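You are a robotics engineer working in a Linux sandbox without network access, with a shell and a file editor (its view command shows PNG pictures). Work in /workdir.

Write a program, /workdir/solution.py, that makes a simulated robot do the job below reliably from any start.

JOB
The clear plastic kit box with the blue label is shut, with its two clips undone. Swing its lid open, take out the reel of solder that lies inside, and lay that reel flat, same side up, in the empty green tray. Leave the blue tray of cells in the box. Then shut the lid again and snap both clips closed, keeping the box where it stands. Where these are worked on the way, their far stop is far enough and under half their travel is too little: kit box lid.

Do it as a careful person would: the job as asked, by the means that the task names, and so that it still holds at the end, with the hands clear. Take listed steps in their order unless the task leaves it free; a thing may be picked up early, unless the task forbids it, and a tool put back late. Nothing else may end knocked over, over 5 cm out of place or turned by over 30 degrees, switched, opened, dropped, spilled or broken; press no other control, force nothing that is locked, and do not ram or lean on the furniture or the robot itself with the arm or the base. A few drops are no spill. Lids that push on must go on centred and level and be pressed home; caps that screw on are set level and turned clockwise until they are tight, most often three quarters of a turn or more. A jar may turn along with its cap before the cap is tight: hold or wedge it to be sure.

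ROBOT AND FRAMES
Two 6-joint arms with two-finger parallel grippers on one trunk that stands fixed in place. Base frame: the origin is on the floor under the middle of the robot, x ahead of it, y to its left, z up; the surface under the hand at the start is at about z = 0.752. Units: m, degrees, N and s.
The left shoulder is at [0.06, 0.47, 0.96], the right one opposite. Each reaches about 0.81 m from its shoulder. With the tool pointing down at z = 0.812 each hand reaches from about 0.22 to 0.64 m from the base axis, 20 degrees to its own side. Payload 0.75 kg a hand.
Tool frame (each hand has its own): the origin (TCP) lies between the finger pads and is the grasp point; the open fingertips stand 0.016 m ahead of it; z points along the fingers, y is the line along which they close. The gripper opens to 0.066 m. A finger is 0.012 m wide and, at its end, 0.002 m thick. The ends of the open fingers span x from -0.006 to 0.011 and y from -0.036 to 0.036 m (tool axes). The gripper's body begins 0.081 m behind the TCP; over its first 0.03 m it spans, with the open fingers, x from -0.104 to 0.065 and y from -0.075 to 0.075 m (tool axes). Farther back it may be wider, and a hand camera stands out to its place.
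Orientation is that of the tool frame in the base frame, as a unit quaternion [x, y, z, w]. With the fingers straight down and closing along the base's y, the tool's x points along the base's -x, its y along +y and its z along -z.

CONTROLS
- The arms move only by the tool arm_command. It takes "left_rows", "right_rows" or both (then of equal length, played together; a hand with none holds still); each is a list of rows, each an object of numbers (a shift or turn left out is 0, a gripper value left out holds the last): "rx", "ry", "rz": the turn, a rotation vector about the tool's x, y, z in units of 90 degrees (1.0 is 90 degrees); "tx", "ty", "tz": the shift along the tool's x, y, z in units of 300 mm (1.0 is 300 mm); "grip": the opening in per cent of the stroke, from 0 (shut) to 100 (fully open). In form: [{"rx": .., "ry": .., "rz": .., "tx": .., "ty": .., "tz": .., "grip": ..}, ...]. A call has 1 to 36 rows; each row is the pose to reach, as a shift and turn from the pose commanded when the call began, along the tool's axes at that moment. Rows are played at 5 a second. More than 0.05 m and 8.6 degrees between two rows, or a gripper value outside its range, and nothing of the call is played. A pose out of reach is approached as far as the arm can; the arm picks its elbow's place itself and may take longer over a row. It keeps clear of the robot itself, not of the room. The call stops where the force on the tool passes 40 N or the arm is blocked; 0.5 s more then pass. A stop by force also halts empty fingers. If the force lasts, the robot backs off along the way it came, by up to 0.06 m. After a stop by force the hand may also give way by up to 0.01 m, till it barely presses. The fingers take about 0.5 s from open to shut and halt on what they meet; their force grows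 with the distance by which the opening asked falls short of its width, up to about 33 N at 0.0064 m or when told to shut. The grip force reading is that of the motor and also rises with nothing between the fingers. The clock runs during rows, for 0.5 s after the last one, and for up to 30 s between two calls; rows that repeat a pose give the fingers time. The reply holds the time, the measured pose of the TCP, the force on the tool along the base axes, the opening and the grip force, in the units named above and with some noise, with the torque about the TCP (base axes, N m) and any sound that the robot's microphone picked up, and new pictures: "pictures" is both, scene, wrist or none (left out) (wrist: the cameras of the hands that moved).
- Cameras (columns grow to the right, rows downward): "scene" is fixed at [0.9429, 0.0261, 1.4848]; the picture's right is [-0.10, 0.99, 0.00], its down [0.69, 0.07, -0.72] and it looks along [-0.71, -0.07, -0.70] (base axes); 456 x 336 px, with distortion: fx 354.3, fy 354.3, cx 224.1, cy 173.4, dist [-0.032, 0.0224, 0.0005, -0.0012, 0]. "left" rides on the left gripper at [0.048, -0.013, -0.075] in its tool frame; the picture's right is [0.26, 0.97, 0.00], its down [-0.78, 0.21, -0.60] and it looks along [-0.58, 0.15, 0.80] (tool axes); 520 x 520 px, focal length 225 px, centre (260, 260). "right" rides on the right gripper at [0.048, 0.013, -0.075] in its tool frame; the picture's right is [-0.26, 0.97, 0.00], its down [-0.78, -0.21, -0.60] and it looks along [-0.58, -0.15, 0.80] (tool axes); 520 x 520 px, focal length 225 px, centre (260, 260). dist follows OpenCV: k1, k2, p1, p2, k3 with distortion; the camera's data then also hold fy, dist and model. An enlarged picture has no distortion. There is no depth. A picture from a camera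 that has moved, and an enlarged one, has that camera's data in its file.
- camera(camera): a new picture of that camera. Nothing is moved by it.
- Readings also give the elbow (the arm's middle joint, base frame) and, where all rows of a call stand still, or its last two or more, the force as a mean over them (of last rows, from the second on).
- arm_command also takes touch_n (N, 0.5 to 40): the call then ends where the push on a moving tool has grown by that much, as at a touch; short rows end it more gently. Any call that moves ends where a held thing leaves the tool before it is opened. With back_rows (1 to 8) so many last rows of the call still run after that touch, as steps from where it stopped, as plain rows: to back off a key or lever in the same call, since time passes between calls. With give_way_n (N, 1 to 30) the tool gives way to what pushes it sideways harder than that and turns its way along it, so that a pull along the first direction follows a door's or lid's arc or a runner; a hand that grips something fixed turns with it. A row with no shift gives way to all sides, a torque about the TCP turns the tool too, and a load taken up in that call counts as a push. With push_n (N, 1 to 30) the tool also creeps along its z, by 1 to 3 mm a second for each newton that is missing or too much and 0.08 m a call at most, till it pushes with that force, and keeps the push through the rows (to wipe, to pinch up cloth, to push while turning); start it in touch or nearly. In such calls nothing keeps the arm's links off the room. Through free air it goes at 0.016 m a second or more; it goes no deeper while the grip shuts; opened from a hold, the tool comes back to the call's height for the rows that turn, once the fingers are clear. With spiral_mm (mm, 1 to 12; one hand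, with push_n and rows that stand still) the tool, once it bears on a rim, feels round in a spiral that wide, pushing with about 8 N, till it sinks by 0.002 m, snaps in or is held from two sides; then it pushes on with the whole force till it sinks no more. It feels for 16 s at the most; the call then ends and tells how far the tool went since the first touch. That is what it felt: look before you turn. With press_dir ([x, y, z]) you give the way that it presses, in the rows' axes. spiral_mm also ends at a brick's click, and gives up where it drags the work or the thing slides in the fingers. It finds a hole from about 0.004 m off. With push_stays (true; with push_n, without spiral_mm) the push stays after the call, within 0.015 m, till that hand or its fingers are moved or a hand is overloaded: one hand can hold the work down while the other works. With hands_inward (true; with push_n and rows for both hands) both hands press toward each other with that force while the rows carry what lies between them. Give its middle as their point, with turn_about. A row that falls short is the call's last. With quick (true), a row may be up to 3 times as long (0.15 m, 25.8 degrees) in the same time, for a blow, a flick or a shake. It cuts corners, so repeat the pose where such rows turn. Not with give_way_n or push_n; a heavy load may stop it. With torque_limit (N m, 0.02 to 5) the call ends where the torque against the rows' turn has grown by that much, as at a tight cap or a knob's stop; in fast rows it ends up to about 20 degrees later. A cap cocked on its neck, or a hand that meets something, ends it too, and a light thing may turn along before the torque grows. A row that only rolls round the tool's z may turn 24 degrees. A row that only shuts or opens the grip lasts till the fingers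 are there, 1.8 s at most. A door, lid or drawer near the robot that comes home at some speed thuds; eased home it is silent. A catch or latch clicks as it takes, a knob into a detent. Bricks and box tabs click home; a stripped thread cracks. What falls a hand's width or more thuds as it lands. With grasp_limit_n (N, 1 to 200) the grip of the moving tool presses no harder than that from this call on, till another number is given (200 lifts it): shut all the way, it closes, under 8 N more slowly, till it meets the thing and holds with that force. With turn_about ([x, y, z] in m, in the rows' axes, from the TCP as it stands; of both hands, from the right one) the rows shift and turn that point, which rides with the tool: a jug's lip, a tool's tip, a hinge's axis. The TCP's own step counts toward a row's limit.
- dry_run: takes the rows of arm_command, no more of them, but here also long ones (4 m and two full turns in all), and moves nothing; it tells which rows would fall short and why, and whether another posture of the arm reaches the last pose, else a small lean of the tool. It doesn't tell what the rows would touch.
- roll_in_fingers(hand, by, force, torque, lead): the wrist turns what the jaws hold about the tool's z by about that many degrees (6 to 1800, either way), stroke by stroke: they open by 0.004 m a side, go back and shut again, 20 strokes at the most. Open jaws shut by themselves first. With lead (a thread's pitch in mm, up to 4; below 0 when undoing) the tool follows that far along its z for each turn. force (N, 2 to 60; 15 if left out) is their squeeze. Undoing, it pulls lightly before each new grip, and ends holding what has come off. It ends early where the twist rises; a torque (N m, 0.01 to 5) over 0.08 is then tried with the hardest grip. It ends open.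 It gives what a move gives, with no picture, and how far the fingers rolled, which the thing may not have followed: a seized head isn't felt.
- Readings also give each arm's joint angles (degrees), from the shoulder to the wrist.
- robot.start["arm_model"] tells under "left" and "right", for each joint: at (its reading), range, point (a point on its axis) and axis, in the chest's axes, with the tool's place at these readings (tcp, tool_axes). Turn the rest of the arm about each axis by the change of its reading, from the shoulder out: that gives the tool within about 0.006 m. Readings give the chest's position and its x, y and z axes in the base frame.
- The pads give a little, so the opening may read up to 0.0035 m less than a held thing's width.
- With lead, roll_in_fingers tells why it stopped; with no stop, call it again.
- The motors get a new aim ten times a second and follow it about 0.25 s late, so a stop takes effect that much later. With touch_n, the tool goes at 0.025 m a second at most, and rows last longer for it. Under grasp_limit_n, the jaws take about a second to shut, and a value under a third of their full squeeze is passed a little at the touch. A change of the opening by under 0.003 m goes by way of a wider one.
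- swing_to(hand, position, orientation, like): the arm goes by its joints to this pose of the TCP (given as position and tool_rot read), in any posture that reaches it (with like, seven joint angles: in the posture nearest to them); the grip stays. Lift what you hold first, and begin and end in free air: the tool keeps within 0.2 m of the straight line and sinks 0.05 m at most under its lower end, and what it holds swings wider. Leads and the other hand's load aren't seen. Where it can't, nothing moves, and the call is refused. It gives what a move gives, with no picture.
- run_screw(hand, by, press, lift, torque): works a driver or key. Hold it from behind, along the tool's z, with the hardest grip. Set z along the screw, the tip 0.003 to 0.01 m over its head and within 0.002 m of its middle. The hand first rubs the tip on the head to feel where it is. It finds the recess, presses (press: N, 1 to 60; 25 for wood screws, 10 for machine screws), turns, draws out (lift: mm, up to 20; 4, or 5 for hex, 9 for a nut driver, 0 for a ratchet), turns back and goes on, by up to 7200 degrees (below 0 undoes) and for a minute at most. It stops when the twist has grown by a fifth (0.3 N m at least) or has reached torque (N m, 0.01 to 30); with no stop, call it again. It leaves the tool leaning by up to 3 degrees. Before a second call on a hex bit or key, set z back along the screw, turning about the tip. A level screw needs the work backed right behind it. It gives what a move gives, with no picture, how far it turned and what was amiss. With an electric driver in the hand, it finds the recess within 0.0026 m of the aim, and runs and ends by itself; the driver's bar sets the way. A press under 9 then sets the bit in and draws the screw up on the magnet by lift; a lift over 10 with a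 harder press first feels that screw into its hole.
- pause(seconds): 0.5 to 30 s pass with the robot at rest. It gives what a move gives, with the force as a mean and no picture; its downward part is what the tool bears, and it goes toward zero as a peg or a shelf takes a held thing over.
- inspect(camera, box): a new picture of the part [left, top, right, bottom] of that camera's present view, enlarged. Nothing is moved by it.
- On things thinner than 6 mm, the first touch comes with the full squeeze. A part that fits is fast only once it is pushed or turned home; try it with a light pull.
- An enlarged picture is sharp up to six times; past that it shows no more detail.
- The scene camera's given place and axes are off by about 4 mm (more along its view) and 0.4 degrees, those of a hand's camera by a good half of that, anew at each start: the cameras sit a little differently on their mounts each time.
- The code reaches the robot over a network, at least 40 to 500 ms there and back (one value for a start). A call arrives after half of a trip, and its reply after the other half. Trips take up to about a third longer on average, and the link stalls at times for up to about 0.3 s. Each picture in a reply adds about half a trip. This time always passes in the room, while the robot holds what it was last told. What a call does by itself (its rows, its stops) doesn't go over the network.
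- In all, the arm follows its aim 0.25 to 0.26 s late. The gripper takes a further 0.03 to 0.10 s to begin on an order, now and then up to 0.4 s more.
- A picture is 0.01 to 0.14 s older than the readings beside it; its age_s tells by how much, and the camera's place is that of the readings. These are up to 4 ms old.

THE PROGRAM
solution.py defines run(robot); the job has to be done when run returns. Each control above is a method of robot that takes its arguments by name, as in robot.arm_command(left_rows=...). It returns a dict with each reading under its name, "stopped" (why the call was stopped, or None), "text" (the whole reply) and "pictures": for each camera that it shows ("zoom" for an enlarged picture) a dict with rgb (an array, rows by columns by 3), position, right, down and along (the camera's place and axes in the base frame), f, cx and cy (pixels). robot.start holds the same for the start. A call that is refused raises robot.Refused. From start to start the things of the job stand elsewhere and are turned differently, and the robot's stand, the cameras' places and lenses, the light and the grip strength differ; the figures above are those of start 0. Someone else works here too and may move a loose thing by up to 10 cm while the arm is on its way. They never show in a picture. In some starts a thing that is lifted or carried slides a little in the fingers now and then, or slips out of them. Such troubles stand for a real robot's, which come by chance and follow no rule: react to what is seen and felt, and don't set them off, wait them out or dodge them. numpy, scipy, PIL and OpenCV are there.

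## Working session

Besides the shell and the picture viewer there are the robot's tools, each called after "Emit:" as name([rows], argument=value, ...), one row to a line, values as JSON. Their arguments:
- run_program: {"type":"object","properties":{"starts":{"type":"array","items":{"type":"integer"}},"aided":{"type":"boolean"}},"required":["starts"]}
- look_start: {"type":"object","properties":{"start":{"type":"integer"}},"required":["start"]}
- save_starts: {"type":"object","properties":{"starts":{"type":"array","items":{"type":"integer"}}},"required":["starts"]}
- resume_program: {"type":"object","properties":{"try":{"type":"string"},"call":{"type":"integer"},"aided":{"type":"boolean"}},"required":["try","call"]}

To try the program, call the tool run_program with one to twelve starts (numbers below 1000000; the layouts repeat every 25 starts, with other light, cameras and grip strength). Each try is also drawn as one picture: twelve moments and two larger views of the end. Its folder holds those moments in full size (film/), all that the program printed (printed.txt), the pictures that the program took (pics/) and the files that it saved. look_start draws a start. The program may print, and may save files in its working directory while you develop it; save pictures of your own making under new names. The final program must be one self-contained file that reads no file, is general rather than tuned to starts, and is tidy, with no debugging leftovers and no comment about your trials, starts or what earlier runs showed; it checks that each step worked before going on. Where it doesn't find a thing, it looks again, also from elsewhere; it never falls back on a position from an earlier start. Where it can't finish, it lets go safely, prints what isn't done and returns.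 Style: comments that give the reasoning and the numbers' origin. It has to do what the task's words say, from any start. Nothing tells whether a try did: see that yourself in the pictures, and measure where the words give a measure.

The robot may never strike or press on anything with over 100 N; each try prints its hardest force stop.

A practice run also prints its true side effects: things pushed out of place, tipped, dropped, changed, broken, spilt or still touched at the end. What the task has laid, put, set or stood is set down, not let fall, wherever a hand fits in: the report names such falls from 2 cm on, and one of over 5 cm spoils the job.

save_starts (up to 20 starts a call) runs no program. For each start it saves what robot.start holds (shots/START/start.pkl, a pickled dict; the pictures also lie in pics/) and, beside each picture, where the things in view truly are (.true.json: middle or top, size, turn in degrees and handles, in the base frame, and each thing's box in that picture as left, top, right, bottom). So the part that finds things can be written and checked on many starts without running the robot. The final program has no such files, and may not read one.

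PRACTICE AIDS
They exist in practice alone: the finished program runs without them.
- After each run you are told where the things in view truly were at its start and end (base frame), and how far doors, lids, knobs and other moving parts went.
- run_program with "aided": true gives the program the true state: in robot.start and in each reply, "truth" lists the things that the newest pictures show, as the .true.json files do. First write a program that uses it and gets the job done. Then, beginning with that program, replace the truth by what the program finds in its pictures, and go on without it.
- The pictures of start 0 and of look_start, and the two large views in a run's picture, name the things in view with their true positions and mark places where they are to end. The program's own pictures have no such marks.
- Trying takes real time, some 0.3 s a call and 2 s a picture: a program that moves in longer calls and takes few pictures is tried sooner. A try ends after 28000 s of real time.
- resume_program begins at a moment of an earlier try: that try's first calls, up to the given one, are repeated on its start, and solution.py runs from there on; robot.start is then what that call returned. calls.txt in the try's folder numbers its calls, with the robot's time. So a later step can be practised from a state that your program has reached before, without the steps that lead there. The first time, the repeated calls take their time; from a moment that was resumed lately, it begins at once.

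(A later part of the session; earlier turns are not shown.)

```bash
cd /workdir; cat src/30_hand.py src/40_box.py
```

```text
# ---------------------------------------------------------------- a hand

# Shoulder to elbow, elbow to wrist and wrist to TCP, as in robot.start["arm_model"].
UPPER_ARM, FOREARM, WRIST = 0.3059, 0.300, 0.200
STRAIGHT_WRIST = np.array([[0.0, 0.0, 1.0], [0.0, 1.0, 0.0], [-1.0, 0.0, 0.0]])

# Friction makes each joint rest this far behind its command when it last moved up or down
# (waist, shoulder, elbow and the three of the wrist). At the shoulder that is some 2 cm of height.
LAG_RISING = np.radians([0.15, 0.72, 0.42, 0.25, 0.27, 0.27])
LAG_FALLING = np.radians([-0.20, -1.30, -0.60, -0.25, -0.27, -0.27])

# A finger's outline as the hand's camera sees it, in tool axes with y from the finger's pad:
# the outer edge on the camera's side, the end, and the inner edge on the far side.
FINGER_EDGES = np.array([[[14.47, 13.48, -12.0], [9.45, 3.50, 12.0]],
                         [[6.50, 0.03, 15.03], [2.00, 0.03, 15.08]],
                         [[-1.68, 0.22, 12.0], [-20.49, 5.37, -40.0]]]) / 1000
# The middle of a fingertip's end, in the same axes.
FINGERTIP = np.array([0.004, 0.0, 0.015])
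FULL_GAP = 0.066


class Hand(Eye):
    """One arm. Poses that go in and out are true ones, as far as its camera has told them."""

    def __init__(self, robot, name):
        # The task gives the readings' errors as some millimetres and 2 to 6 degrees.
        super().__init__(robot, name, (0.012, 0.05))
        self.side = 1.0 if name == "left" else -1.0
        self.shoulder = (np.array(robot.start["chest position"], float)
                         + robot.start["arm_model"][name]["point"][1])
        self.lag = np.zeros(6)
        self.read(robot.start)
        stated = View(robot.start["pictures"][name])
        self.stated_mount = ((stated.place - self.read_place) @ self.read_axes, self.read_axes.T @ stated.axes)
        self.mount = self.stated_mount

    def read(self, reply):
        self.reply = reply
        self.read_place = np.array(reply[self.name + "_position"], float)
        self.read_axes = Rotation.from_quat(reply[self.name + "_tool_rot"]).as_matrix()
        self.joints = self.joints_for(self.read_place, self.read_axes)
        self.gap = reply[self.name + "_finger_gap"]

    # -- kinematics

    def pose_for(self, joints):
        upper = Rotation.from_euler("ZY", joints[:2]).as_matrix()
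        fore = Rotation.from_euler("ZY", [joints[0], joints[1] + joints[2]]).as_matrix()
        axes = fore @ Rotation.from_euler("XYX", joints[3:]).as_matrix() @ STRAIGHT_WRIST
        return self.shoulder + UPPER_ARM * upper[:, 0] + FOREARM * fore[:, 0] + WRIST * axes[:, 2], axes

    def joints_for(self, place, axes):
        wrist = place - WRIST * axes[:, 2] - self.shoulder
        span = np.linalg.norm(wrist)
        elbow = np.arccos(np.clip((span ** 2 - UPPER_ARM ** 2 - FOREARM ** 2) / (2 * UPPER_ARM * FOREARM), -1, 1))
        waist = np.arctan2(wrist[1], wrist[0])
        lift = -np.arcsin(wrist[2] / span) - np.arctan2(FOREARM * np.sin(elbow), UPPER_ARM + FOREARM * np.cos(elbow))
        fore = Rotation.from_euler("ZY", [waist, lift + elbow]).as_matrix()
        return np.r_[waist, lift, elbow, Rotation.from_matrix(fore.T @ axes @ STRAIGHT_WRIST.T).as_euler("XYX")]

    def ease(self, place, axes):
        """Degrees to spare before the elbow is nearly stretched or the wrist so straight that it locks."""
        joints = np.degrees(self.joints_for(place - self.shift, axes @ self.twist.T))
        return min(joints[2] - 25, 150 - joints[2], joints[4] - 12, 120 - joints[4])

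    # -- motion

    def move(self, *poses, step=0.03, grip=None, pressing=False):
        """Go through poses (place, axes) in straight lines, step metres a row.

        pressing says that the last pose lies inside something, so that the arm is meant to end short of it.
        """
        held = self.holds_reel()
        # With the arm far out, the joints' friction alone can read as 40 N; such a stop is no obstacle.
        for _ in range(4):
            self.play(poses, step, grip, pressing)
            if not self.reply["stopped"] or pressing or (held and not self.holds_reel()):
                return self.reply
            poses = poses[int(np.argmin([np.linalg.norm(place - self.place) for place, _ in poses])):]
            step = min(step, 0.01)
        raise Trouble(f"the {self.name} arm is blocked")

    def play(self, poses, step, grip, pressing):
        """Send the rows of a move. Each joint's command leads by its lag, so that the tool keeps to the line."""
        start = self.joints
        origin, frame = self.pose_for(start + self.lag)
        track = [start]
        place, axes = self.read_place, self.read_axes
        for goal, goal_axes in poses:
            goal, goal_axes = goal - self.shift, goal_axes @ self.twist.T
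            swing = spin_between(axes, goal_axes)
            # 4 rad for each metre keeps the turn of a row within the same share of its limit.
            count = int(max(1, np.ceil(np.linalg.norm(goal - place) / step), np.ceil(np.linalg.norm(swing) / min(0.11, 6 * step))))
            for share in np.arange(1, count + 1) / count:
                track.append(self.joints_for(place + (goal - place) * share, axes @ spin(swing * share)))
            place, axes = goal, goal_axes
        track = np.array(track)
        lags, rest = [], start
        lag = np.clip(self.lag, LAG_FALLING, LAG_RISING)
        for joints in track[1:]:
            moving = np.abs(joints - rest) > np.radians(0.04)
            lag = np.where(moving, np.where(joints > rest, LAG_RISING, LAG_FALLING), lag)
            rest = np.where(moving, joints, rest)
            lags.append(lag)
        # The first row only takes up the slack; else the joints would set off one after another.
        commands = track + np.array(lags[:1] + lags)
        # A call takes 36 rows, each counted from the pose commanded when the call began.
        for part in np.array_split(commands, int(np.ceil(len(commands) / 36))):
            rows = []
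            for command in part:
                place, axes = self.pose_for(command)
                values = np.r_[(place - origin) @ frame / 0.3, spin_between(frame, axes) / (np.pi / 2)]
                rows.append(dict(zip(("tx", "ty", "tz", "rx", "ry", "rz"), map(float, values))))
                if grip is not None:
                    rows[-1]["grip"] = float(100 * grip / FULL_GAP)
            self.read(self.robot.arm_command(**{self.name + "_rows": rows}))
            origin, frame = place, axes
            if self.reply["stopped"]:
                # A stop makes the measured pose the commanded one.
                self.lag = np.zeros(6)
                return
        self.lag = commands[-1] - self.joints
        if not pressing:
            moved = np.abs(self.joints - start) > np.radians(0.5)
            self.lag = np.where(moved, lag, np.clip(self.lag, LAG_FALLING, LAG_RISING))

    def settle(self, place, axes, step=0.03):
        """Go to a pose, and correct what is left over unless that is too little to move the joints."""
        self.move((place, axes), step=step)
        for _ in range(2):
            if np.linalg.norm(self.place - place) > 0.002:
                self.move((place, axes), step=0.01)

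    def set_gap(self, gap):
        self.read(self.robot.arm_command(**{self.name + "_rows": [{"grip": float(100 * gap / FULL_GAP)}]}))

    def holds_reel(self):
        # The reel is 52 mm wide, and the pads give by up to 3.5 mm.
        return 0.04 < self.gap < 0.056

    # -- the hand's camera

    def look(self, at=None):
        # The pause lets the arm come to rest and gives the readings that go with the picture.
        self.read(self.robot.pause(seconds=0.5))
        return super().look(at)

    def finger_outline(self, gap):
        sides = []
        for sign in (-1, 1):
            for edge, count in zip((FINGER_EDGES + [0, gap / 2, 0]) * [1, sign, 1], (12, 4, 14)):
                sides.append(outline(edge[::sign], count, closed=False, inset=0))
        return np.concatenate(sides, 1)

    def calibrate(self):
        """Find how the camera sits on the hand from the open fingers, dark against any ground."""
        views = [View(reply["pictures"][self.name]) for reply in (self.robot.start, self.robot.camera(camera=self.name))]
        channels = [view.brightness() for view in views]
        points = self.finger_outline(FULL_GAP)
        view = views[0]

        def project(x):
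            view.place, view.axes = self.stated_mount[0] + x[:3], spin(x[3:]) @ self.stated_mount[1]
            return np.tile(view.pixels(points), (1, len(views), 1))

        def finder(pixels, normals, reach):
            found = [find_edges(*part, reach) for part in
                     zip(channels, np.split(pixels, len(views)), np.split(normals, len(views)))]
            edges, rise = (np.concatenate(part) for part in zip(*found))
            return edges, np.clip(rise / 0.3, 0, 1)

        # The task gives the mount's errors as some 2.5 mm and 0.25 degrees.
        x, _ = fit_edges(project, np.zeros(6), np.array([0.003] * 3 + [0.004] * 3),
                         [(reach, finder) for reach in (18, 14, 9, 5, 3, 3)])
        self.mount = (self.stated_mount[0] + x[:3], spin(x[3:]) @ self.stated_mount[1])


# ---------------------------------------------------------------- the box and the tray

def rectangle(length, width):
    return np.array([[-1, -1, 0], [1, -1, 0], [1, 1, 0], [-1, 1, 0]]) * [length / 2, width / 2, 0]


def patches(mask):
    """The convex outlines of a mask's largest patches."""
    found, _ = cv2.findContours(mask.astype(np.uint8), cv2.RETR_EXTERNAL, cv2.CHAIN_APPROX_NONE)
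    return [cv2.convexHull(p)[:, 0] for p in sorted(found, key=cv2.contourArea, reverse=True)[:8]
            if cv2.contourArea(p) > 40]


def whiteness(view):
    return gaussian_filter(np.log(view.rgb.min(2) + 12), 1.0)


def colours(view):
    return np.moveaxis(cv2.GaussianBlur(view.rgb, (0, 0), 0.8), 2, 0)


class Thing:
    """Something level and rectangular that is known by its colour."""

    def __init__(self, place, yaw):
        self.place, self.yaw = np.array([place[0], place[1], self.HEIGHT]), yaw

    def at(self, points):
        return self.place + np.asarray(points, float) @ turn("z", self.yaw).T

    def local(self, points):
        return (points - self.place) @ turn("z", self.yaw)

    def moved(self, x):
        other = copy.copy(self)
        other.place, other.yaw = self.place + [x[0], x[1], 0], self.yaw + np.degrees(x[2])
        return other


# The box's own frame: the origin is the middle of the label on the shut lid, x runs along the
# hinge and y from the clips to the hinge. Sizes are measured in enlarged pictures.
HINGE = np.array([0.0, 0.0825, -0.0075])
BOX_SIDES = (0.188, 0.166)
CLIP_X = 0.047


class Box(Thing):
    """The lid is clear, so its blue label is what the cameras go by."""

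    HEIGHT, SIDES = DESK + 0.0405, (0.094, 0.0508)

    def edges(self, camera):
        return self.at(outline(rectangle(*self.SIDES), 24))

    def tint(self, view):
        """The pixels of the thing's colour, a channel that rises out of it, and where its rim may lie."""
        red, green, blue = colours(view)
        # The label's blueness is 0.4 from above and half that at a glance; the lid's stays under 0.05.
        blueness = (blue - red) / (blue + red + 40)
        mask = (blueness > np.clip(0.45 * np.percentile(blueness, 99), 0.1, 0.2)) & (blue > green)
        # Beside a true edge of the label lies the whitish lid, not a dark finger.
        ink = np.percentile(red[mask], 30) if mask.any() else 0
        return mask, red - blue, red > 1.5 * ink + 10

    def undone_clips(self, eye):
        """The x of each clip that stands out over the desk; None if they aren't both in the picture."""
        # An undone clip is 20 mm wide and reaches to y = -95 mm, a shut one to -88 mm.
        clips = np.array([-CLIP_X, CLIP_X])
        spots = self.at([[[[x + along, -0.092, -0.002] for along in row] for x in clips]
                         for row in ((-0.005, -0.002, 0.002, 0.005), (-0.024, -0.02, 0.02, 0.024))])
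        view = eye.look(at=spots.reshape(-1, 3))
        pixels = view.pixels(spots)
        if not view.holds(pixels).all():
            return None
        # The plastic is over twice as white as the desk or its mat; a third more is no chance.
        on, beside = sample(whiteness(view), pixels)
        return clips[np.median(on - beside, axis=1) > 0.3]


class OpenBox(Box):
    """With the lid laid back, to its stop at some 182 degrees, the label shows its pale back."""

    SIDES = (0.096, 0.0525)

    def edges(self, camera):
        points = outline(rectangle(*self.SIDES)[::-1], 24)
        return self.at((points - HINGE) @ turn("x", -182).T + HINGE)

    def tint(self, view):
        red, _, blue = colours(view)
        blueness = (blue - red) / (blue + red + 40)
        milky = np.minimum(red, blue) > 0.6 * np.percentile(np.minimum(red, blue), 90)
        # The back is bluer than the lid round it by 0.06. The lid's thin rim may be as blue, and is wiped out.
        mask = milky & (blueness > np.median(blueness[milky]) + 0.03)
        return cv2.morphologyEx(mask.astype(np.uint8), cv2.MORPH_OPEN, np.ones((5, 5))), -300 * blueness, milky


class Tray(Thing):
    """The green tray; its own frame begins in the middle of its rim."""

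    HEIGHT, SIDES = DESK + 0.0225, (0.1305, 0.0905)

    def edges(self, camera):
        # Where a wall's outside faces the camera, the green ends at its foot, else at its rim.
        rim = self.at(outline(rectangle(*self.SIDES), 24, inset=0.13))
        facing = ((camera - rim[0]) * np.cross(rim[1] - rim[0], UP)).sum(1) > 0
        return rim - facing[:, None] * (self.HEIGHT - DESK) * UP

    def tint(self, view):
        red, green, blue = colours(view)
        greenness = (green - np.maximum(red, blue)) / (green + 20)
        return greenness > 0.1, -100 * greenness, greenness < 0.1


def centre_of(patch):
    moments = cv2.moments(patch)
    return np.array([moments["m10"], moments["m01"]]) / moments["m00"]


def edge_stages(view, patch, channel, beside):
    """Edge finders for a coloured patch: first on its filled outline, which hides any print, then finely."""
    filled = np.ones(channel.shape, np.float32)
    cv2.fillConvexPoly(filled, patch, 0.0)

    def finder(image, least):
        def find(pixels, normals, reach):
            edges, rise = find_edges(image, pixels, normals, reach)
            outside = sample(beside.astype(np.float32), edges + 3 * normals) > 0.5
            return edges, 1.0 * ((rise > least) & outside & view.holds(edges, 3))
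        return find

    coarse, fine = finder(gaussian_filter(filled, 1.0), 0.1), finder(channel, 1.5)
    size = np.sqrt(cv2.contourArea(patch))
    return [(max(3, size * share), coarse) for share in (0.4, 0.25, 0.12, 0.05)] + [(3, fine), (2.5, fine)]


def register(eye, thing, loose, again=False):
    """Lay a thing's outline on an enlarged picture of it, and correct a hand's pose by it.

    A loose thing is itself shifted and turned to fit; else all of the difference is the eye's.
    again says that the hand was corrected in nearly this posture, which leaves a quarter of its doubt.
    Returns the thing where it was seen, or None.
    """
    view = eye.look(at=thing.edges(eye.place)[0])
    camera = view.place

    def project(x):
        axes = eye.read_axes @ spin(x[6:])
        view.place, view.axes = eye.read_place + x[3:6] + axes @ eye.mount[0], axes @ eye.mount[1]
        return view.pixels(thing.moved(x).edges(camera))

    known = np.r_[0, 0, 0, eye.shift, spin_between(np.eye(3), eye.twist)]
    spread = np.r_[[0.05, 0.05, 0.3] if loose else [1e-5] * 3, eye.doubt / (4 if again else 1)]
    # Three sides place a thing of known size, but it takes all four to tell a camera's slant as well.
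    sides = 4 if isinstance(eye, Hand) and not again else 3
    pixels = project(known)[0]
    expected = cv2.convexHull(np.clip(pixels, 0, view.size - 1).astype(np.float32))
    mask, channel, beside = thing.tint(view)
    for patch in patches(mask)[:2]:
        if not 0.3 < cv2.contourArea(patch) / (cv2.contourArea(expected) + 1) < 3:
            continue
        # Begin with the likeliest change that lays the outline's middle on the patch's.
        middle = pixels.mean(0) + centre_of(patch) - centre_of(expected)
        start = least_squares(lambda x: np.r_[project(x)[0].mean(0) - middle, (x - known) / spread],
                              known, x_scale=spread).x
        x, hits = fit_edges(project, start, spread, edge_stages(view, patch, channel, beside), known)
        shares = np.sort(hits.reshape(4, -1).mean(1))[-sides:]
        # A fit that needs over 3.5 times the eye's doubt belongs to something else, or the thing has moved.
        if shares[0] >= 0.25 and shares.mean() >= 0.5 and np.all(np.abs(x - known)[3:] < 3.5 * spread[3:]):
            if isinstance(eye, Hand):
                eye.shift, eye.twist = x[3:6], spin(x[6:])
            else:
                # So small a thing tells little of a far camera's pose: keep only its place in the picture.
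                project(x)
                seen = thing.moved(x).edges(camera)[0].mean(0)
                pixel = view.pixels(seen)
                project(known)
                x[:2] += (view.on_level(pixel, seen[2]) - seen)[:2]
            return thing.moved(x)
    return None


def find(kind, eye):
    """Look all over an eye's picture for a patch of the right colour and size, then look closely."""
    view = eye.look()
    for patch in patches(kind((0, 0), 0).tint(view)[0]):
        middle, sides, yaw = cv2.minAreaRect(view.on_level(patch, kind.HEIGHT)[:, :2].astype(np.float32))
        sizes = np.sort(sides)[::-1] / kind.SIDES
        # Up to a third may be hidden, and the tray's walls add to its outline.
        if np.all((sizes > 0.65) & (sizes < 1.7)) and np.hypot(*middle) < 1.0:
            yaw = (yaw + (0 if sides[0] > sides[1] else 90) + 90) % 180 - 90
            thing = register(eye, kind(middle, yaw), loose=True)
            if thing:
                return thing
    return None


# ---------------------------------------------------------------- the reel

REEL_RADIUS = 0.026
# The reel is 26 mm high, and both the box and the tray have floors of 1 to 2 mm.
REEL_TOP = DESK + 0.0275


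class Reel:
    """The middle of the reel's upper flange, a white disc, and the way it faces."""

    def __init__(self, top, normal=UP):
        self.top, self.normal = top, normal

    @property
    def tilt(self):
        return np.degrees(np.arccos(min(1.0, self.normal[2])))

    def rim(self):
        angles = -np.linspace(0, 2 * np.pi, 72, endpoint=False) - np.array([[0.0], [0.02]])
        circle = REEL_RADIUS * np.stack([np.cos(angles), np.sin(angles), 0 * angles], -1)
        return self.top + circle @ tipped(self.normal).T


def white_discs(view, near, reach):
    """Middles of bright level discs of the reel's size round a place, the clearest first."""
    steps = np.arange(-reach - 0.03, reach + 0.03, 0.001)
    grid = near + np.stack(np.meshgrid(steps, steps, [0.0]), -1)[:, :, 0]
    pixels = view.pixels(grid)
    slopes = np.array(np.gradient(gaussian_filter(sample(whiteness(view), pixels), 1.3)))
    # Only the direction of a slope counts, once it stands out of the grain (2 % a millimetre).
    slopes *= view.holds(pixels) / np.maximum(np.hypot(*slopes), 0.02)
    offsets = np.mgrid[-30:31, -30:31]
    distance = np.hypot(*offsets) + 1e-9
    ring = np.abs(distance - 1000 * REEL_RADIUS) < 2
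    score = sum(cv2.filter2D(slope, -1, -offset / distance * ring / ring.sum(), borderType=cv2.BORDER_CONSTANT)
                for slope, offset in zip(slopes, offsets))
    peaks = (score == cv2.dilate(score, np.ones((21, 21)))) & (score > 0.35)
    return grid[peaks][np.argsort(-score[peaks])[:4]]


def fit_reel(view, guess):
    """The reel near a guess; the flange's ellipse gives its distance and its slant. None if it isn't there."""
    channel = whiteness(view)

    def reel_for(x):
        return Reel(guess.top + x[:3], spin([x[3], x[4], 0]) @ guess.normal)

    def finder(pixels, normals, reach):
        edges, rise = find_edges(channel, pixels, normals, reach)
        return edges, 1.0 * ((rise > 0.015) & view.holds(edges, 3))

    size = np.ptp(view.pixels(guess.rim()[0]), axis=0).mean()
    x, hits = fit_edges(lambda x: view.pixels(reel_for(x).rim()), np.zeros(5), np.array([0.01] * 3 + [0.15] * 2),
                        [(max(3, size * share), finder) for share in (0.12, 0.08, 0.05, 0.03, 0.02, 0.015)])
    return reel_for(x) if hits.mean() > 0.5 else None


def find_reel(eye, near, reach, box):
    """The reel, lying within reach of a place."""
    near = np.array([near[0], near[1], REEL_TOP])
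    view = eye.look(at=near + rectangle(2 * reach + 0.06, 2 * reach + 0.06))
    for top in white_discs(view, near, reach):
        # What shows through the open lid lay there before.
        x, y, _ = box.local(top)
        reel = None if abs(x) < BOX_SIDES[0] / 2 and 0 < y - HINGE[1] < BOX_SIDES[1] else fit_reel(view, Reel(top))
        # A disc of another size seems to lie at another height.
        if reel and abs(reel.top[2] - REEL_TOP) < 0.015:
            return reel
    return None
```

```bash
cd /workdir; cat src/50_job.py
```

```text
# ---------------------------------------------------------------- the job

# The point of the pads that holds the reel's upper flange; the tips then reach 14 mm below it.
PINCH = np.array([0.0045, 0.0, 0.0])
# The box's rim stands 35 mm over the reel's foot. Carrying just over it keeps any fall short.
CARRY = 0.046
# The fingers taper by 23 degrees. At this lean their back overhangs a little: the tip folds a
# clip down on its way past, and the back then presses on its lip, however deep the tip has gone.
SNAP_LEAN = 30


class Job:
    def __init__(self, robot):
        self.robot = robot
        self.scene = Scene(robot)
        self.left, self.right = Hand(robot, "left"), Hand(robot, "right")
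        self.box = self.tray = self.at_lid = self.source = None

    # -- poses at the box

    def finger_at(self, hand, point, lean, gap=FULL_GAP):
        """The pose that has the lower fingertip at a point of the box's frame.

        Each hand leans in from its own side, one finger over the other, so that the lower one
        lies flat like a spatula and the camera sees the label between the two.
        """
        axes = turn("xz", -hand.side * lean, self.box.yaw) @ FINGERS_DOWN
        return self.box.at(point) - axes @ (FINGERTIP + [0, hand.side * gap / 2, 0]), axes

    def on_arc(self, hand, angle, out=0.0):
        """The pose that bears the lid at this angle, or lies so far out from there."""
        # The right finger goes under a clip, which reaches from 165 to 177 mm from the hinge: deeper
        # in, it would catch on the lid's skirt. The left bears the lid's top between the clips.
        x, radius = (0.0, 0.152 + out) if hand is self.left else (-CLIP_X, 0.168 + out)
        y, z = radius * np.cos(np.radians(angle)), radius * np.sin(np.radians(angle))
        # Low down, a lean of over 65 degrees would bring the gripper's rail onto the desk.
        return self.finger_at(hand, HINGE + [x, -y, z], np.interp(z, [-0.01, 0.01, 0.04, 0.07], [65, 69, 78, 85]))

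    def sweep(self, hand, first, last, step=0.015):
        angles = np.linspace(first, last, 2 + int(abs(last - first) / 10))
        hand.move(*[self.on_arc(hand, angle) for angle in angles[1:]], step=step)

    def park(self, hand):
        hand.move(self.finger_at(hand, [0, hand.side * 0.23, 0.15], 45), grip=FULL_GAP)

    # -- looking

    def search(self, finder, hands):
        """Look with the scene camera; failing that, with free hands from several places."""
        found = finder(self.scene)
        for x, heading in ((0.28, 25), (0.40, 25), (0.48, 0), (0.33, 60)):
            for hand in hands:
                if found:
                    return found
                hand.move((np.array([x, hand.side * 0.2, 1.02]), aim(-hand.side * heading, 10)), grip=FULL_GAP)
                # The move may also have cleared the scene camera's view.
                found = finder(self.scene) or finder(hand)
        return found

    def locate(self, kind, hands):
        thing = self.search(lambda eye: find(kind, eye), hands)
        if not thing:
            raise Trouble(f"no camera finds the {kind.__name__.lower()}")
        return thing

    def sight(self, hand, point, lean, gap=FULL_GAP, loose=False, again=False):
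        """Go to a pose near the work and lay the label on its picture there, as register does."""
        # Should the label not show from the first place, it may from 2 cm higher and farther back.
        for offset in ([0, 0, 0], [-0.01, hand.side * 0.01, 0.02]):
            hand.move(self.finger_at(hand, np.add(point, offset), lean, gap), grip=gap)
            box = register(hand, self.box, loose, again)
            if box:
                self.box = box
                return True
        return False

    # -- the lid

    def reach_clip(self):
        """Bring the right finger before a clip and the left behind the lid. False if the box isn't as found."""
        left, right = self.left, self.right
        views = {left: [0, 0.15, 0.08], right: [-CLIP_X, -0.125, 0.05]}
        for hand, point in views.items():
            hand.move(self.finger_at(hand, np.add(point, [0, hand.side * 0.04, 0.1]), 45),
                      self.finger_at(hand, point, 65), grip=FULL_GAP)
            hand.calibrate()
        if not all(self.sight(hand, point, 65) for hand, point in views.items()):
            return False
        # The hinge's friction holds the lid between about 77 and 96 degrees; past that it falls open.
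        left.move(self.on_arc(left, 135), self.on_arc(left, 116))
        # The clip's end is at y = -95 mm and its hook at z = -10 mm.
        before = [-CLIP_X, -0.110, -0.019]
        if not self.sight(right, before, 65, again=True):
            return False
        right.settle(*self.finger_at(right, before, 65), step=0.01)
        # The hands' errors depend on their posture, so those found here are kept for shutting the lid.
        self.at_lid = [(hand, hand.shift, hand.twist) for hand in (left, right)]
        return True

    def swing_open(self):
        """Lift the lid past its balance with the right finger, and let it down on the left one."""
        left, right = self.left, self.right
        right.move(self.on_arc(right, -4), self.on_arc(right, 4), step=0.006)
        self.sweep(right, 4, 102)
        # The finger leaves outward: drawn straight back, it would wedge on the skirt and take the lid along.
        right.move(self.on_arc(right, 106, out=0.004), self.on_arc(right, 108, out=0.014), step=0.003)
        right.move(self.on_arc(right, 100, out=0.03), self.on_arc(right, 70, out=0.04))
        self.park(right)
        self.sweep(left, 116, 178)
        self.sweep(left, 178, 189, step=0.005)
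        left.move(self.on_arc(left, 187, out=0.04), step=0.008)
        left.move(self.finger_at(left, [0, 0.30, 0.07], 55))
        self.park(left)

    def open_lid(self):
        left, right = self.left, self.right
        for _ in range(4):
            self.box = self.locate(Box, (left, right))
            if not self.reach_clip():
                for hand in (right, left):
                    hand.move((hand.place + [0, hand.side * 0.03, 0.06], hand.axes))
                    self.park(hand)
                continue
            self.swing_open()
            if self.lies_open():
                return
        raise Trouble("the lid isn't seen to lie open")

    def lies_open(self):
        """Look for the label's back. Only the fixed camera can tell a shift of the box from its own error."""
        opened = OpenBox(self.box.place, self.box.yaw)
        box = self.search(lambda eye: register(eye, opened, loose=eye is self.scene), [self.left])
        if box:
            self.box = Box(box.place, box.yaw)
        return box is not None

    def shut_lid(self):
        left, right = self.left, self.right
        if not self.lies_open():
            raise Trouble("the open lid isn't seen")
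        for hand, shift, twist in self.at_lid:
            hand.shift, hand.twist = shift, twist
        for _ in range(3):
            left.move(self.finger_at(left, [0, 0.30, 0.07], 55), self.on_arc(left, 187, out=0.04))
            left.move(self.on_arc(left, 189), step=0.008)
            # The lid is 3 degrees thick and falls from 77; the rest is room, or the fingers would wrench the box.
            right.move(self.on_arc(right, 62))
            self.sweep(left, 189, 73)
            left.move(self.on_arc(left, 110, out=0.02))
            self.sweep(right, 62, 6)
            right.move(self.on_arc(right, -4), step=0.002)
            right.move(self.finger_at(right, [-CLIP_X, -0.11, -0.019], 65), step=0.01)
            # The label fits only where the lid lies shut.
            if self.sight(right, [-CLIP_X, -0.125, 0.05], 65, loose=True, again=True):
                return
            self.park(right)
            self.park(left)
        raise Trouble("the lid isn't seen to lie shut")

    # -- the reel

    def carrier(self):
        """The hand nearest to the tray, and the lean that takes it there with the elbow still bent by 45 degrees."""
        distance, hand = min(((np.linalg.norm((self.tray.place - h.shoulder)[:2]), h)
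                              for h in (self.left, self.right)), key=lambda pair: pair[0])
        spare = (distance - (UPPER_ARM + FOREARM) * np.cos(np.radians(45 / 2))) / WRIST
        # Past 40 degrees the hand's camera would come down on the box's rim.
        return hand, float(np.clip(np.degrees(np.arcsin(np.clip(spare, 0, 1))), 22, 40))

    def finger_room(self, top, axes):
        """How far the open fingers keep from the walls of the box and the tray; 1 cm is plenty."""
        fingers = top + 0.04 * np.outer([-1, 1], axes[:, 1])
        room = 0.01
        for thing, sides in ((self.box, BOX_SIDES), (self.tray, Tray.SIDES)):
            past = (np.abs(thing.local(fingers)[:, :2]) - np.array(sides) / 2).max(1)
            inside = (np.abs(thing.local(top)[:2]) < np.array(sides) / 2).all()
            room = min(room, (-past if inside else past).min() - 0.003)
        return room

    def grip_pose(self, hand, top, lean, other_end=None):
        """The pose for a reel at this place; None if it is out of reach.

        The heading is chosen for the arm's ease, also on the way to the other end of the carry, and for
        the fingers' room. A degree of ease is worth a millimetre of room, and 30 degrees of turning.
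        """
        def merit(heading):
            axes = aim(heading, lean)
            place = top - axes @ PINCH
            poses, turning = [(place, axes), (place - 0.11 * axes[:, 2], axes)], 0
            if other_end:
                swing = spin_between(axes, other_end[1])
                poses += [(place + (other_end[0] - place) * share + CARRY * UP, axes @ spin(swing * share))
                          for share in (0, 0.2, 0.4, 0.6, 0.8)]
                turning = np.degrees(np.linalg.norm(swing))
            ease = min(hand.ease(*pose) for pose in poses)
            return (min(ease, 15) + 0.1 * min(ease, 30) + 1000 * self.finger_room(top, axes) - turning / 30
                    if ease > 0 else -np.inf)

        heading = max(-hand.side * np.arange(-60, 121, 5), key=merit)
        axes = aim(heading, lean)
        return (top - axes @ PINCH, axes) if np.isfinite(merit(heading)) else None

    def set_down_pose(self, hand, lean, other_end=None):
        # Should the reach need it, a reel let down on its edge from up to 12 degrees settles flat.
        for more in (0, 4, 8, 12):
            pose = self.grip_pose(hand, np.r_[self.tray.place[:2], REEL_TOP], lean + more, other_end)
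            if pose:
                return pose
        return None

    def survey(self, hand, lean):
        """Correct the empty hand by the tray, in nearly the posture that will set the reel down."""
        for back in (0.09, 0.14):
            pose = self.set_down_pose(hand, lean)
            if not pose:
                raise Trouble("the tray stands out of reach")
            hand.move((pose[0] - back * pose[1][:, 2], pose[1]), grip=FULL_GAP)
            tray = register(hand, self.tray, loose=True)
            if tray:
                self.tray = tray
                return True
        return False

    def look_for_reel(self, hand, lean, near):
        pose = self.grip_pose(hand, np.r_[near[:2], REEL_TOP], lean, (hand.place, hand.axes))
        if pose:
            hand.move((pose[0] - 0.13 * pose[1][:, 2], pose[1]), grip=FULL_GAP)
        reel = find_reel(hand, near, 0.07, self.box)
        if not reel:
            self.park(hand)
            reel = self.search(lambda eye: find_reel(eye, near, 0.2, self.box), (hand, self.other(hand)))
        if not reel:
            raise Trouble("no camera finds the reel lying flat")
        return reel

    def pick(self, hand, reel, lean):
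        """Close in on the reel by looks from ever nearer, grip it and lift it. False if it isn't held."""
        goal = self.set_down_pose(hand, lean)
        for back in (0.10, 0.04, 0.04, 0.04):
            pose = self.grip_pose(hand, reel.top, lean, goal)
            if not pose:
                raise Trouble("the reel lies out of reach")
            axes = pose[1]
            hand.move((pose[0] - back * axes[:, 2], axes), grip=FULL_GAP)
            was, reel = reel, find_reel(hand, reel.top, 0.04, self.box)
            if not reel:
                return False
            if back < 0.1 and np.linalg.norm(reel.top - was.top) < 0.008:
                break
        place = reel.top - axes @ PINCH
        hand.settle(place, axes, step=0.008)
        hand.set_gap(0.0)
        self.source = (place, axes)
        if hand.holds_reel():
            hand.move((place + CARRY * UP, axes), step=0.01)
        return hand.holds_reel()

    def lay(self, hand, lean):
        """Carry the reel to the tray and set it down there. False if it was lost or had to be put back."""
        for _ in range(5):
            pose = self.set_down_pose(hand, lean, (hand.place - CARRY * UP, hand.axes))
            if not pose:
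                break
            place, axes = pose
            # From 45 mm short of the tray's middle, the reel leaves three of its sides in view.
            hand.move((place + CARRY * UP - 0.045 * turn("z", bearing(axes[:, 2]))[:, 0], axes), step=0.02)
            if not hand.holds_reel():
                return False
            tray = register(hand, self.tray, loose=True, again=True)
            if not tray:
                self.tray = self.locate(Tray, [self.other(hand)])
                continue
            moved, self.tray = tray.place - self.tray.place, tray
            if np.linalg.norm(moved) < 0.015:
                # The tray's rim is 12 mm lower than the box's.
                hand.settle(place + moved + (CARRY - 0.01) * UP, axes, step=0.01)
                return self.release(hand, place + moved, axes)
        hand.move((self.source[0] + CARRY * UP, self.source[1]), step=0.02)
        self.release(hand, *self.source)
        return False

    def release(self, hand, place, axes):
        # Aiming 3 mm too deep makes sure that the reel rests before the fingers open, by 5 mm a side.
        hand.move((place - 0.003 * UP, axes), step=0.005)
        held = hand.holds_reel()
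        hand.set_gap(0.061)
        hand.move((place + 0.04 * UP, axes), step=0.01)
        return held

    def lies_in_tray(self, hand):
        hand.move((self.tray.place - 0.11 * hand.axes[:, 2], hand.axes), grip=FULL_GAP)
        self.tray = register(hand, self.tray, loose=True, again=True) or self.tray
        reel = find_reel(hand, self.tray.place, 0.05, self.box)
        # On the rim, the reel would lie 20 mm too high or some 20 degrees aslant.
        return (reel is not None and reel.tilt < 10 and abs(reel.top[2] - REEL_TOP) < 0.008
                and np.all(np.abs(self.tray.local(reel.top)[:2]) < np.array(Tray.SIDES) / 2 - REEL_RADIUS + 0.003))

    def other(self, hand):
        return self.right if hand is self.left else self.left

    def move_reel(self):
        near = self.box.place
        for _ in range(6):
            self.tray = self.locate(Tray, (self.left, self.right))
            hand, lean = self.carrier()
            done = False
            if self.survey(hand, lean):
                reel = self.look_for_reel(hand, lean, near)
                done = self.pick(hand, reel, lean) and self.lay(hand, lean) and self.lies_in_tray(hand)
                near = hand.place
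            hand.move((hand.place + 0.03 * UP, hand.axes), grip=FULL_GAP)
            self.park(hand)
            if done:
                return
        raise Trouble("the reel isn't seen to lie flat in the tray")

    # -- the clips

    def snap(self, x):
        """Fold a clip down and press it home while the left hand holds the lid and the box."""
        left, right = self.left, self.right
        # Beside the label, in line with the push. The arm gives about 1 mm a newton.
        left.move(self.finger_at(left, [1.35 * x, 0, 0.02], 45, 0))
        left.move(self.finger_at(left, [1.35 * x, 0, -0.014], 45, 0), step=0.006, pressing=True)
        if self.sight(right, [-0.012, -0.095, 0.045], SNAP_LEAN, 0):
            right.settle(*self.finger_at(right, [x, -0.092, 0.008], SNAP_LEAN, 0), step=0.015)
            # The shut clip's lip lies at y = -88 mm; the rest of the way is for the arm's give.
            for y in (-0.092, -0.089, -0.086, -0.083, -0.080):
                reply = right.move(self.finger_at(right, [x, y, -0.021], SNAP_LEAN, 0), step=0.004, pressing=True)
                if "click" in str(reply.get("heard")):
                    break
            right.move(*[self.finger_at(right, [x, -0.107, z], SNAP_LEAN, 0) for z in (-0.02, 0.02)], step=0.012)
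        left.move(self.finger_at(left, [1.35 * x, 0, 0.025], 45, 0), step=0.012)

    def undone_clips(self):
        """Look straight down along the box's front."""
        for y in (-0.078, -0.07):
            if self.sight(self.right, [-0.02, y, 0.075], 0):
                undone = self.box.undone_clips(self.right)
                if undone is not None:
                    return undone
        raise Trouble("the clips can't be seen")

    def snap_clips(self):
        undone = [-CLIP_X, CLIP_X]
        for _ in range(4):
            if not self.sight(self.left, [0, 0.08, 0.06], 45, 0):
                raise Trouble("the left hand doesn't see the label")
            for x in undone:
                self.snap(x)
            self.park(self.left)
            undone = self.undone_clips()
            self.park(self.right)
            if len(undone) == 0:
                return
        raise Trouble("a clip isn't seen to stay shut")


def run(robot):
    job = Job(robot)
    steps = [("open the lid", job.open_lid), ("lay the reel in the tray", job.move_reel),
             ("shut the lid", job.shut_lid), ("snap the clips", job.snap_clips)]
    try:
        while steps:
            steps[0][1]()
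            steps.pop(0)
    except (Trouble, robot.Refused) as why:
        print(f"Stopped: {why}. Not done: {', '.join(name for name, _ in steps)}.")
    if job.box:
        job.park(job.left)
        job.park(job.right)
```

```bash
cd /workdir; cat dev/rec.py dev/rc.py dev/ed.py dev/nt.sh dev/tr.py dev/lg.py dev/plan.py; ls runs | tail -30; du -sh runs
```

```text
# ======== development wrapper
import pickle, traceback, sys
def note(*a):
    print(*[np.round(x,4) if isinstance(x,(np.ndarray,float)) else x for x in a],file=open('notes.txt','a'))
class Rec:
    def __init__(s,robot):
        s._r=robot; s.start=robot.start; s.Refused=robot.Refused; s.log=[('start',robot.start)]; s.truth={}; s.tag=''; s.n=0; s._t(robot.start); s.cases=[]; s.stops=0
    def _t(s,rep):
        for t in (rep.get('truth') or []): s.truth[t['name']]=t
    def __getattr__(s,name):
        f=getattr(s._r,name)
        def g(**kw):
            rep=f(**kw); s._t(rep); s.n+=1
            fr=sys._getframe(1); names=[]
            while fr and fr.f_code.co_name not in('run','_run'):
                if fr.f_code.co_name not in('g','play','<lambda>'): names.append(fr.f_code.co_name)
                fr=fr.f_back
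            tag=s.tag or '/'.join(names[::-1])
            rep=dict(rep); rep['_call']=(s.n,name,kw); s.log.append((tag,rep))
            if name=='arm_command':
                for h in('left','right'):
                    if h+'_rows' in kw: note('  #%d'%s.n,tag,h[0],'t',rep['t'],'n',len(kw[h+'_rows']),rep[h+'_position'],'F',rep[h+'_force'],'gap',rep[h+'_finger_gap'],'q',np.round(rep[h+'_joint angles']).astype(int)[[3,4,5,6]],[t.get('now') for t in (rep.get('truth') or []) if 'kit box ' in t['name']])
                if rep['stopped'] or rep.get('heard'): note('!',s.n,tag[-30:],rep.get('heard') or '',(rep['stopped'] or '')[:90])
            return rep
        return g
    def state(s,msg=''):
        s.camera(camera='scene'); T=s.truth; G=lambda n,k:T.get(n,{}).get(k)
        note(msg,'lid',G('kit box lid','now'),[T[k]['now'] for k in sorted(T) if 'clip' in k],'box',G('clear kit box','centre')[:2],G('clear kit box','yaw'),'reel',G('reel of solder','centre'),G('reel of solder','tilt'))
def fmt(x):
    if isinstance(x,Thing): return '%s %s %.1f'%(type(x).__name__,x.place[:2].round(4),x.yaw)
    if isinstance(x,Reel): return 'Reel %s tilt %.1f'%(x.top.round(4),x.tilt)
    if isinstance(x,Hand): return '%s[%s %s]'%(x.name[0],(x.shift*1000).round(1),np.degrees(spin_between(np.eye(3),x.twist)).round(1))
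    if isinstance(x,Eye): return 'scene'
    return str(x) if isinstance(x,(bool,np.bool_,type(None),np.ndarray)) else ''
def spy(f,state=False):
    def g(*a,**k):
        eye=[x for x in a if isinstance(x,Eye)]
        pre=dict(shift=eye[0].shift,twist=eye[0].twist,mount=eye[0].mount,name=eye[0].name) if eye else {}
        out=f(*a,**k)
        if eye and f.__name__ in('register','find_reel','undone_clips'):
            plain=lambda x: (type(x).__name__,x.place,x.yaw) if isinstance(x,Thing) else None if isinstance(x,Eye) else x
            _R[0].cases.append(dict(pre,f=f.__name__,n=_R[0].n,args=[plain(x) for x in a],kw=k,read_place=eye[0].read_place,read_axes=eye[0].read_axes,out=fmt(out)))
        note('>',_R[0].n,f.__name__,*[fmt(x) if f.__name__=='register' else x.name for x in eye],'->',fmt(out))
        if state and _R[0].truth: _R[0].state('   T')
        return out
    return g
_R=[]
for _n in('register','find_reel'): globals()[_n]=spy(globals()[_n])
Box.undone_clips=spy(Box.undone_clips)
for _n in('open_lid','shut_lid','pick','lay','snap'): setattr(Job,_n,spy(getattr(Job,_n),True))
Job.lies_in_tray=spy(Job.lies_in_tray)
_run=run
def run(robot):
    r=Rec(robot); _R[:]=[r]
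    try: _run(r)
    except Exception:
        note(traceback.format_exc()); raise
    finally:
        def pack(rep):
            rep=dict(rep); rep['pictures']={c:dict(p,rgb=cv2.imencode('.jpg',np.ascontiguousarray(np.asarray(p['rgb'],np.uint8)[...,::-1]),[1,98,cv2.IMWRITE_JPEG_SAMPLING_FACTOR,cv2.IMWRITE_JPEG_SAMPLING_FACTOR_444])[1].tobytes()) for c,p in (rep.get('pictures') or {}).items()}
            return rep
        pickle.dump([(t,pack(x)) for t,x in r.log],open('log.pkl','wb')); pickle.dump(r.cases,open('cases.pkl','wb'))
"re-run register on stored cases"
import sys; sys.path.insert(0,'/workdir/dev')
from lg import *
m=lib()
def cases(pat,f='register'):
    out=[]
    for d in sorted(glob.glob('/workdir/runs/'+pat)):
        log={r['_call'][0]:(t,r) for t,r in pickle.load(open(d+'/log.pkl','rb'))[1:]}
        for c in pickle.load(open(d+'/cases.pkl','rb')):
            if c['f']==f: out.append(dict(c,run=d.split('/')[-1],tag=log[c['n']][0],pic=log[c['n']][1]['pictures']['zoom'],truth=log[c['n']][1].get('truth')))
    return out
def mk(c):
    cls=m.Scene if c['name']=='scene' else m.Hand
    e=cls.__new__(cls); e.name=c['name']; e.doubt=np.repeat((0.01,0.001) if c['name']=='scene' else (0.012,0.05),3)
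    for k in('shift','twist','mount','read_place','read_axes'): setattr(e,k,c[k])
    pic=dict(c['pic'],rgb=cv2.imdecode(np.frombuffer(c['pic']['rgb'],np.uint8),1)[...,::-1].copy())
    e.look=lambda at=None: e.view_of(pic)
    return e,[e if a is None else getattr(m,a[0])(*a[1:]) if isinstance(a,tuple) else a for a in c['args']]
def redo(c,verbose=False):
    e,a=mk(c); ims=[]; base=e.look().rgb.astype(np.uint8); fe=m.fit_edges; info=[]
    def spy(project,start,spread,st,steady=None):
        x,h=fe(project,start,spread,st,steady); im=base.copy()
        for p in project(start)[0]: cv2.circle(im,tuple(int(v) for v in np.round(p)),1,(255,255,0),-1)
        for p,k in zip(project(x)[0],h): cv2.circle(im,tuple(int(v) for v in np.round(p)),2,(0,255,0) if k else (255,0,0),-1)
        ims.append(im); info.append((h.reshape(4,-1).mean(1).round(2),((x-(start if steady is None else steady))/spread).round(1)))
        return x,h
    m.fit_edges=spy
    try: o=getattr(m,c['f'])(*a,**c['kw'])
    finally: m.fit_edges=fe
    if verbose: print(c['run'],c['n'],c['name'],c['tag'][-34:],'OK' if o else 'None',*[f'{a} {b}' for a,b in info[:2]])
    return o,e,(ims or [base])[0],info
if __name__=='__main__':
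    C=[c for c in cases(sys.argv[1],*sys.argv[2:3]) if c['out']=='None']; seen={}; ims=[]; lab=[]
    for c in C:
        k=(c['run'],c['tag']); seen[k]=seen.get(k,0)+1
        if seen[k]<=2: ims.append(redo(c,True)[2]); lab.append(f"{c['run']} {c['n']}")
    if ims: show(ims[:15],cols=5,size=310,labels=lab)
def sub(f,a,b):
    s=open(f).read(); assert s.count(a)==1,(f,a,s.count(a)); open(f,'w').write(s.replace(a,b))
def between(f,a,b,new):
    s=open(f).read(); i=s.index(a); j=s.index(b,i) if b else len(s); open(f,'w').write(s[:i]+new+s[j:])
G,C,H,B,J=['/workdir/src/'+x for x in('10_geom.py','20_cam.py','30_hand.py','40_box.py','50_job.py')]
for d in /workdir/runs/$1*; do echo "== $(basename $d) $(cat $d/printed.txt | head -3)"; grep -v '^  #' $d/notes.txt | grep -E "${2:-.}" | sed 's/  */ /g' | cut -c1-${3:-140}; done
"truth changes per call"
import sys; sys.path.insert(0,'/workdir/dev')
from lg import *
run=sys.argv[1]; prev={}
log=pickle.load(open(f'/workdir/runs/{run}/log.pkl','rb'))
for t,r in log:
    out=[]
    for x in r.get('truth') or []:
        if x['name'] in('clear kit box','parts tray','yellow wire reel') or (x['name']=='reel of solder' and len(sys.argv)>2):
            k=x['name']+('top' if 'top' in x else ''); v=(*(x.get('centre') or x.get('top')),x.get('yaw'))
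            if k in prev and (np.abs(np.array(v[:3])-prev[k][:3]).max()>0.0015 or abs(v[3]-prev[k][3])>1.5): out.append((x['name'][:11],v)); prev[k]=v
            prev.setdefault(k,v)
    if out: print(r['_call'][0],t[-40:],out)
import pickle,glob,numpy as np,cv2
from PIL import Image, ImageDraw
def load(run):
    log=pickle.load(open(f'/workdir/runs/{run}/log.pkl','rb'))
    for t,r in log:
        for p in (r.get('pictures') or {}).values():
            if isinstance(p['rgb'],bytes): p['rgb']=cv2.imdecode(np.frombuffer(p['rgb'],np.uint8),1)[...,::-1].copy()
    return log
def pics(run,tag=None,cam=None):
    out=[]
    for t,r in load(run):
        for c,p in (r.get('pictures') or {}).items():
            if (tag is None or t==tag or (isinstance(tag,(list,tuple)) and t in tag)) and (cam is None or c==cam): out.append((t,c,p,r))
    return out
def show(ims,cols=4,size=390,labels=None,out='/workdir/dev/w.png',aspect=1.0):
    n=len(ims); rows=(n+cols-1)//cols; hh=int(size*aspect)
    W=Image.new('RGB',(size*cols,hh*rows))
    for i,a in enumerate(ims):
        im=Image.fromarray(np.ascontiguousarray(a).astype(np.uint8)).convert('RGB'); k=min(size/im.size[0],hh/im.size[1]); im=im.resize((int(im.size[0]*k),int(im.size[1]*k)),Image.LANCZOS)
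        if labels: ImageDraw.Draw(im).text((3,3),str(labels[i]),fill=(255,255,0))
        W.paste(im,(size*(i%cols),hh*(i//cols)))
    W.save(out)
def lib():
    import types
    m=types.ModuleType('m'); src=''.join(open(f).read() for f in sorted(glob.glob('/workdir/src/*.py'))); exec(compile(src,'src','exec'),m.__dict__); return m
def last():
    return sorted(glob.glob('/workdir/runs/*'))[-1].split('/')[-1]
class Replay:
    "feeds logged replies back"
    def __init__(s,run,i=1): s.log=load(run); s.start=s.log[0][1]; s.i=i
    def __getattr__(s,name):
        def g(**kw):
            while s.log[s.i][1]['_call'][1]!=name: s.i+=1
            s.i+=1; return s.log[s.i-1][1]
        return g
import sys; sys.path.insert(0,'/workdir/dev')
from lg import *
import time
m=lib(); L=pickle.load(open('dev/lay.pkl','rb'))
class R: pass
for i,(b,t,yaw,_,_) in enumerate(L):
    r=R(); r.start=pickle.load(open(f'shots/{i}/start.pkl','rb')); j=m.Job(r)
    j.box=m.Box(b,0); j.tray=m.Tray(t,yaw); h,lean=j.carrier(); t0=time.time()
    p=j.set_down_pose(h,lean); top=np.r_[b[0]+0.035,b[1]-0.0085,m.REEL_TOP]
    g=j.grip_pose(h,top,lean,p); p2=j.set_down_pose(h,lean,g)
    q=lambda p:np.degrees(h.joints_for(*p))[2:].round().astype(int)
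    print(i,h.name[0],round(lean),'hd',round(m.bearing(g[1][:,2])),round(m.bearing(p[1][:,2])),round(m.bearing(p2[1][:,2])),q(g),q(p2),'room',round(1000*j.finger_room(p2[0]+p2[1]@m.PINCH,p2[1])),round(time.time()-t0,1))
004_start3
004_start5
004_start8
005_start0
006_start12
006_start13
006_start9
007_start0
007_start13
008_start0
009_start0
010_start0
011_start0
011_start1
012_start0
012_start1
013_start17
013_start3
013_start8
014_start17
014_start18
014_start3
014_start8
015_start18
016_start18
017_start11
017_start18
017_start2
017_start20
017_start6
583M	runs
```

```bash
cd /workdir; python3 dev/rc.py '017*'
```

```text
017_start11 50 left move_reel/lay/register/look/look None [0.17 0.12 0.21 0.96] [-0.1 -0.1  0.  -0.   0.   0.5  1.3  1.4 -0.6]
017_start11 52 scene y/locate/search/find/register/look None [1.   0.96 1.   0.04] [-0.4 -0.2 -0.1  0.1  0.   4.2  0.2 -0.1  0.1]
017_start11 55 scene y/locate/search/find/register/look None [1.   0.96 0.96 0.04] [-0.4 -0.2 -0.1  0.1  0.   4.2  0.2 -0.   0. ]
017_start11 59 right ate/search/find/register/look/look None [0.25 0.88 0.5  0.04] [ 1.6  4.1  0.1 -0.4 -1.  -0.1 -3.6  1.5  1. ]
017_start11 79 left move_reel/lay/register/look/look None [0.33 0.   0.29 0.67] [-0.3 -0.1  0.1 -0.   0.   0.8  0.3  0.3 -0.1]
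017_start11 88 right ate/search/find/register/look/look None [1.   0.33 0.38 0.17] [ 3.5  5.3 -0.1 -0.8 -1.3  0.1  0.9 -3.  -0.7]
017_start20 9 left <genexpr>/sight/register/look/look None [1.   0.   0.75 1.  ] [ 0.   0.   0.  -1.4 -2.8 -0.1 -1.1  3.2 -0.8]
017_start20 12 left <genexpr>/sight/register/look/look None [1.   0.   0.79 1.  ] [ 0.   0.   0.  -1.3 -2.8 -0.3 -1.2  3.2 -0.9]
017_start6 34 right ove_reel/survey/register/look/look None [0.96 1.   1.   0.  ] [-0.2 -0.1 -0.1  0.   0.   0.3  0.3 -1.2 -0.3]
017_start6 37 right ove_reel/survey/register/look/look None [1.   1.   0.96 0.  ] [-0.2 -0.1 -0.1  0.   0.   0.3  0.3 -1.1 -0.3]
```

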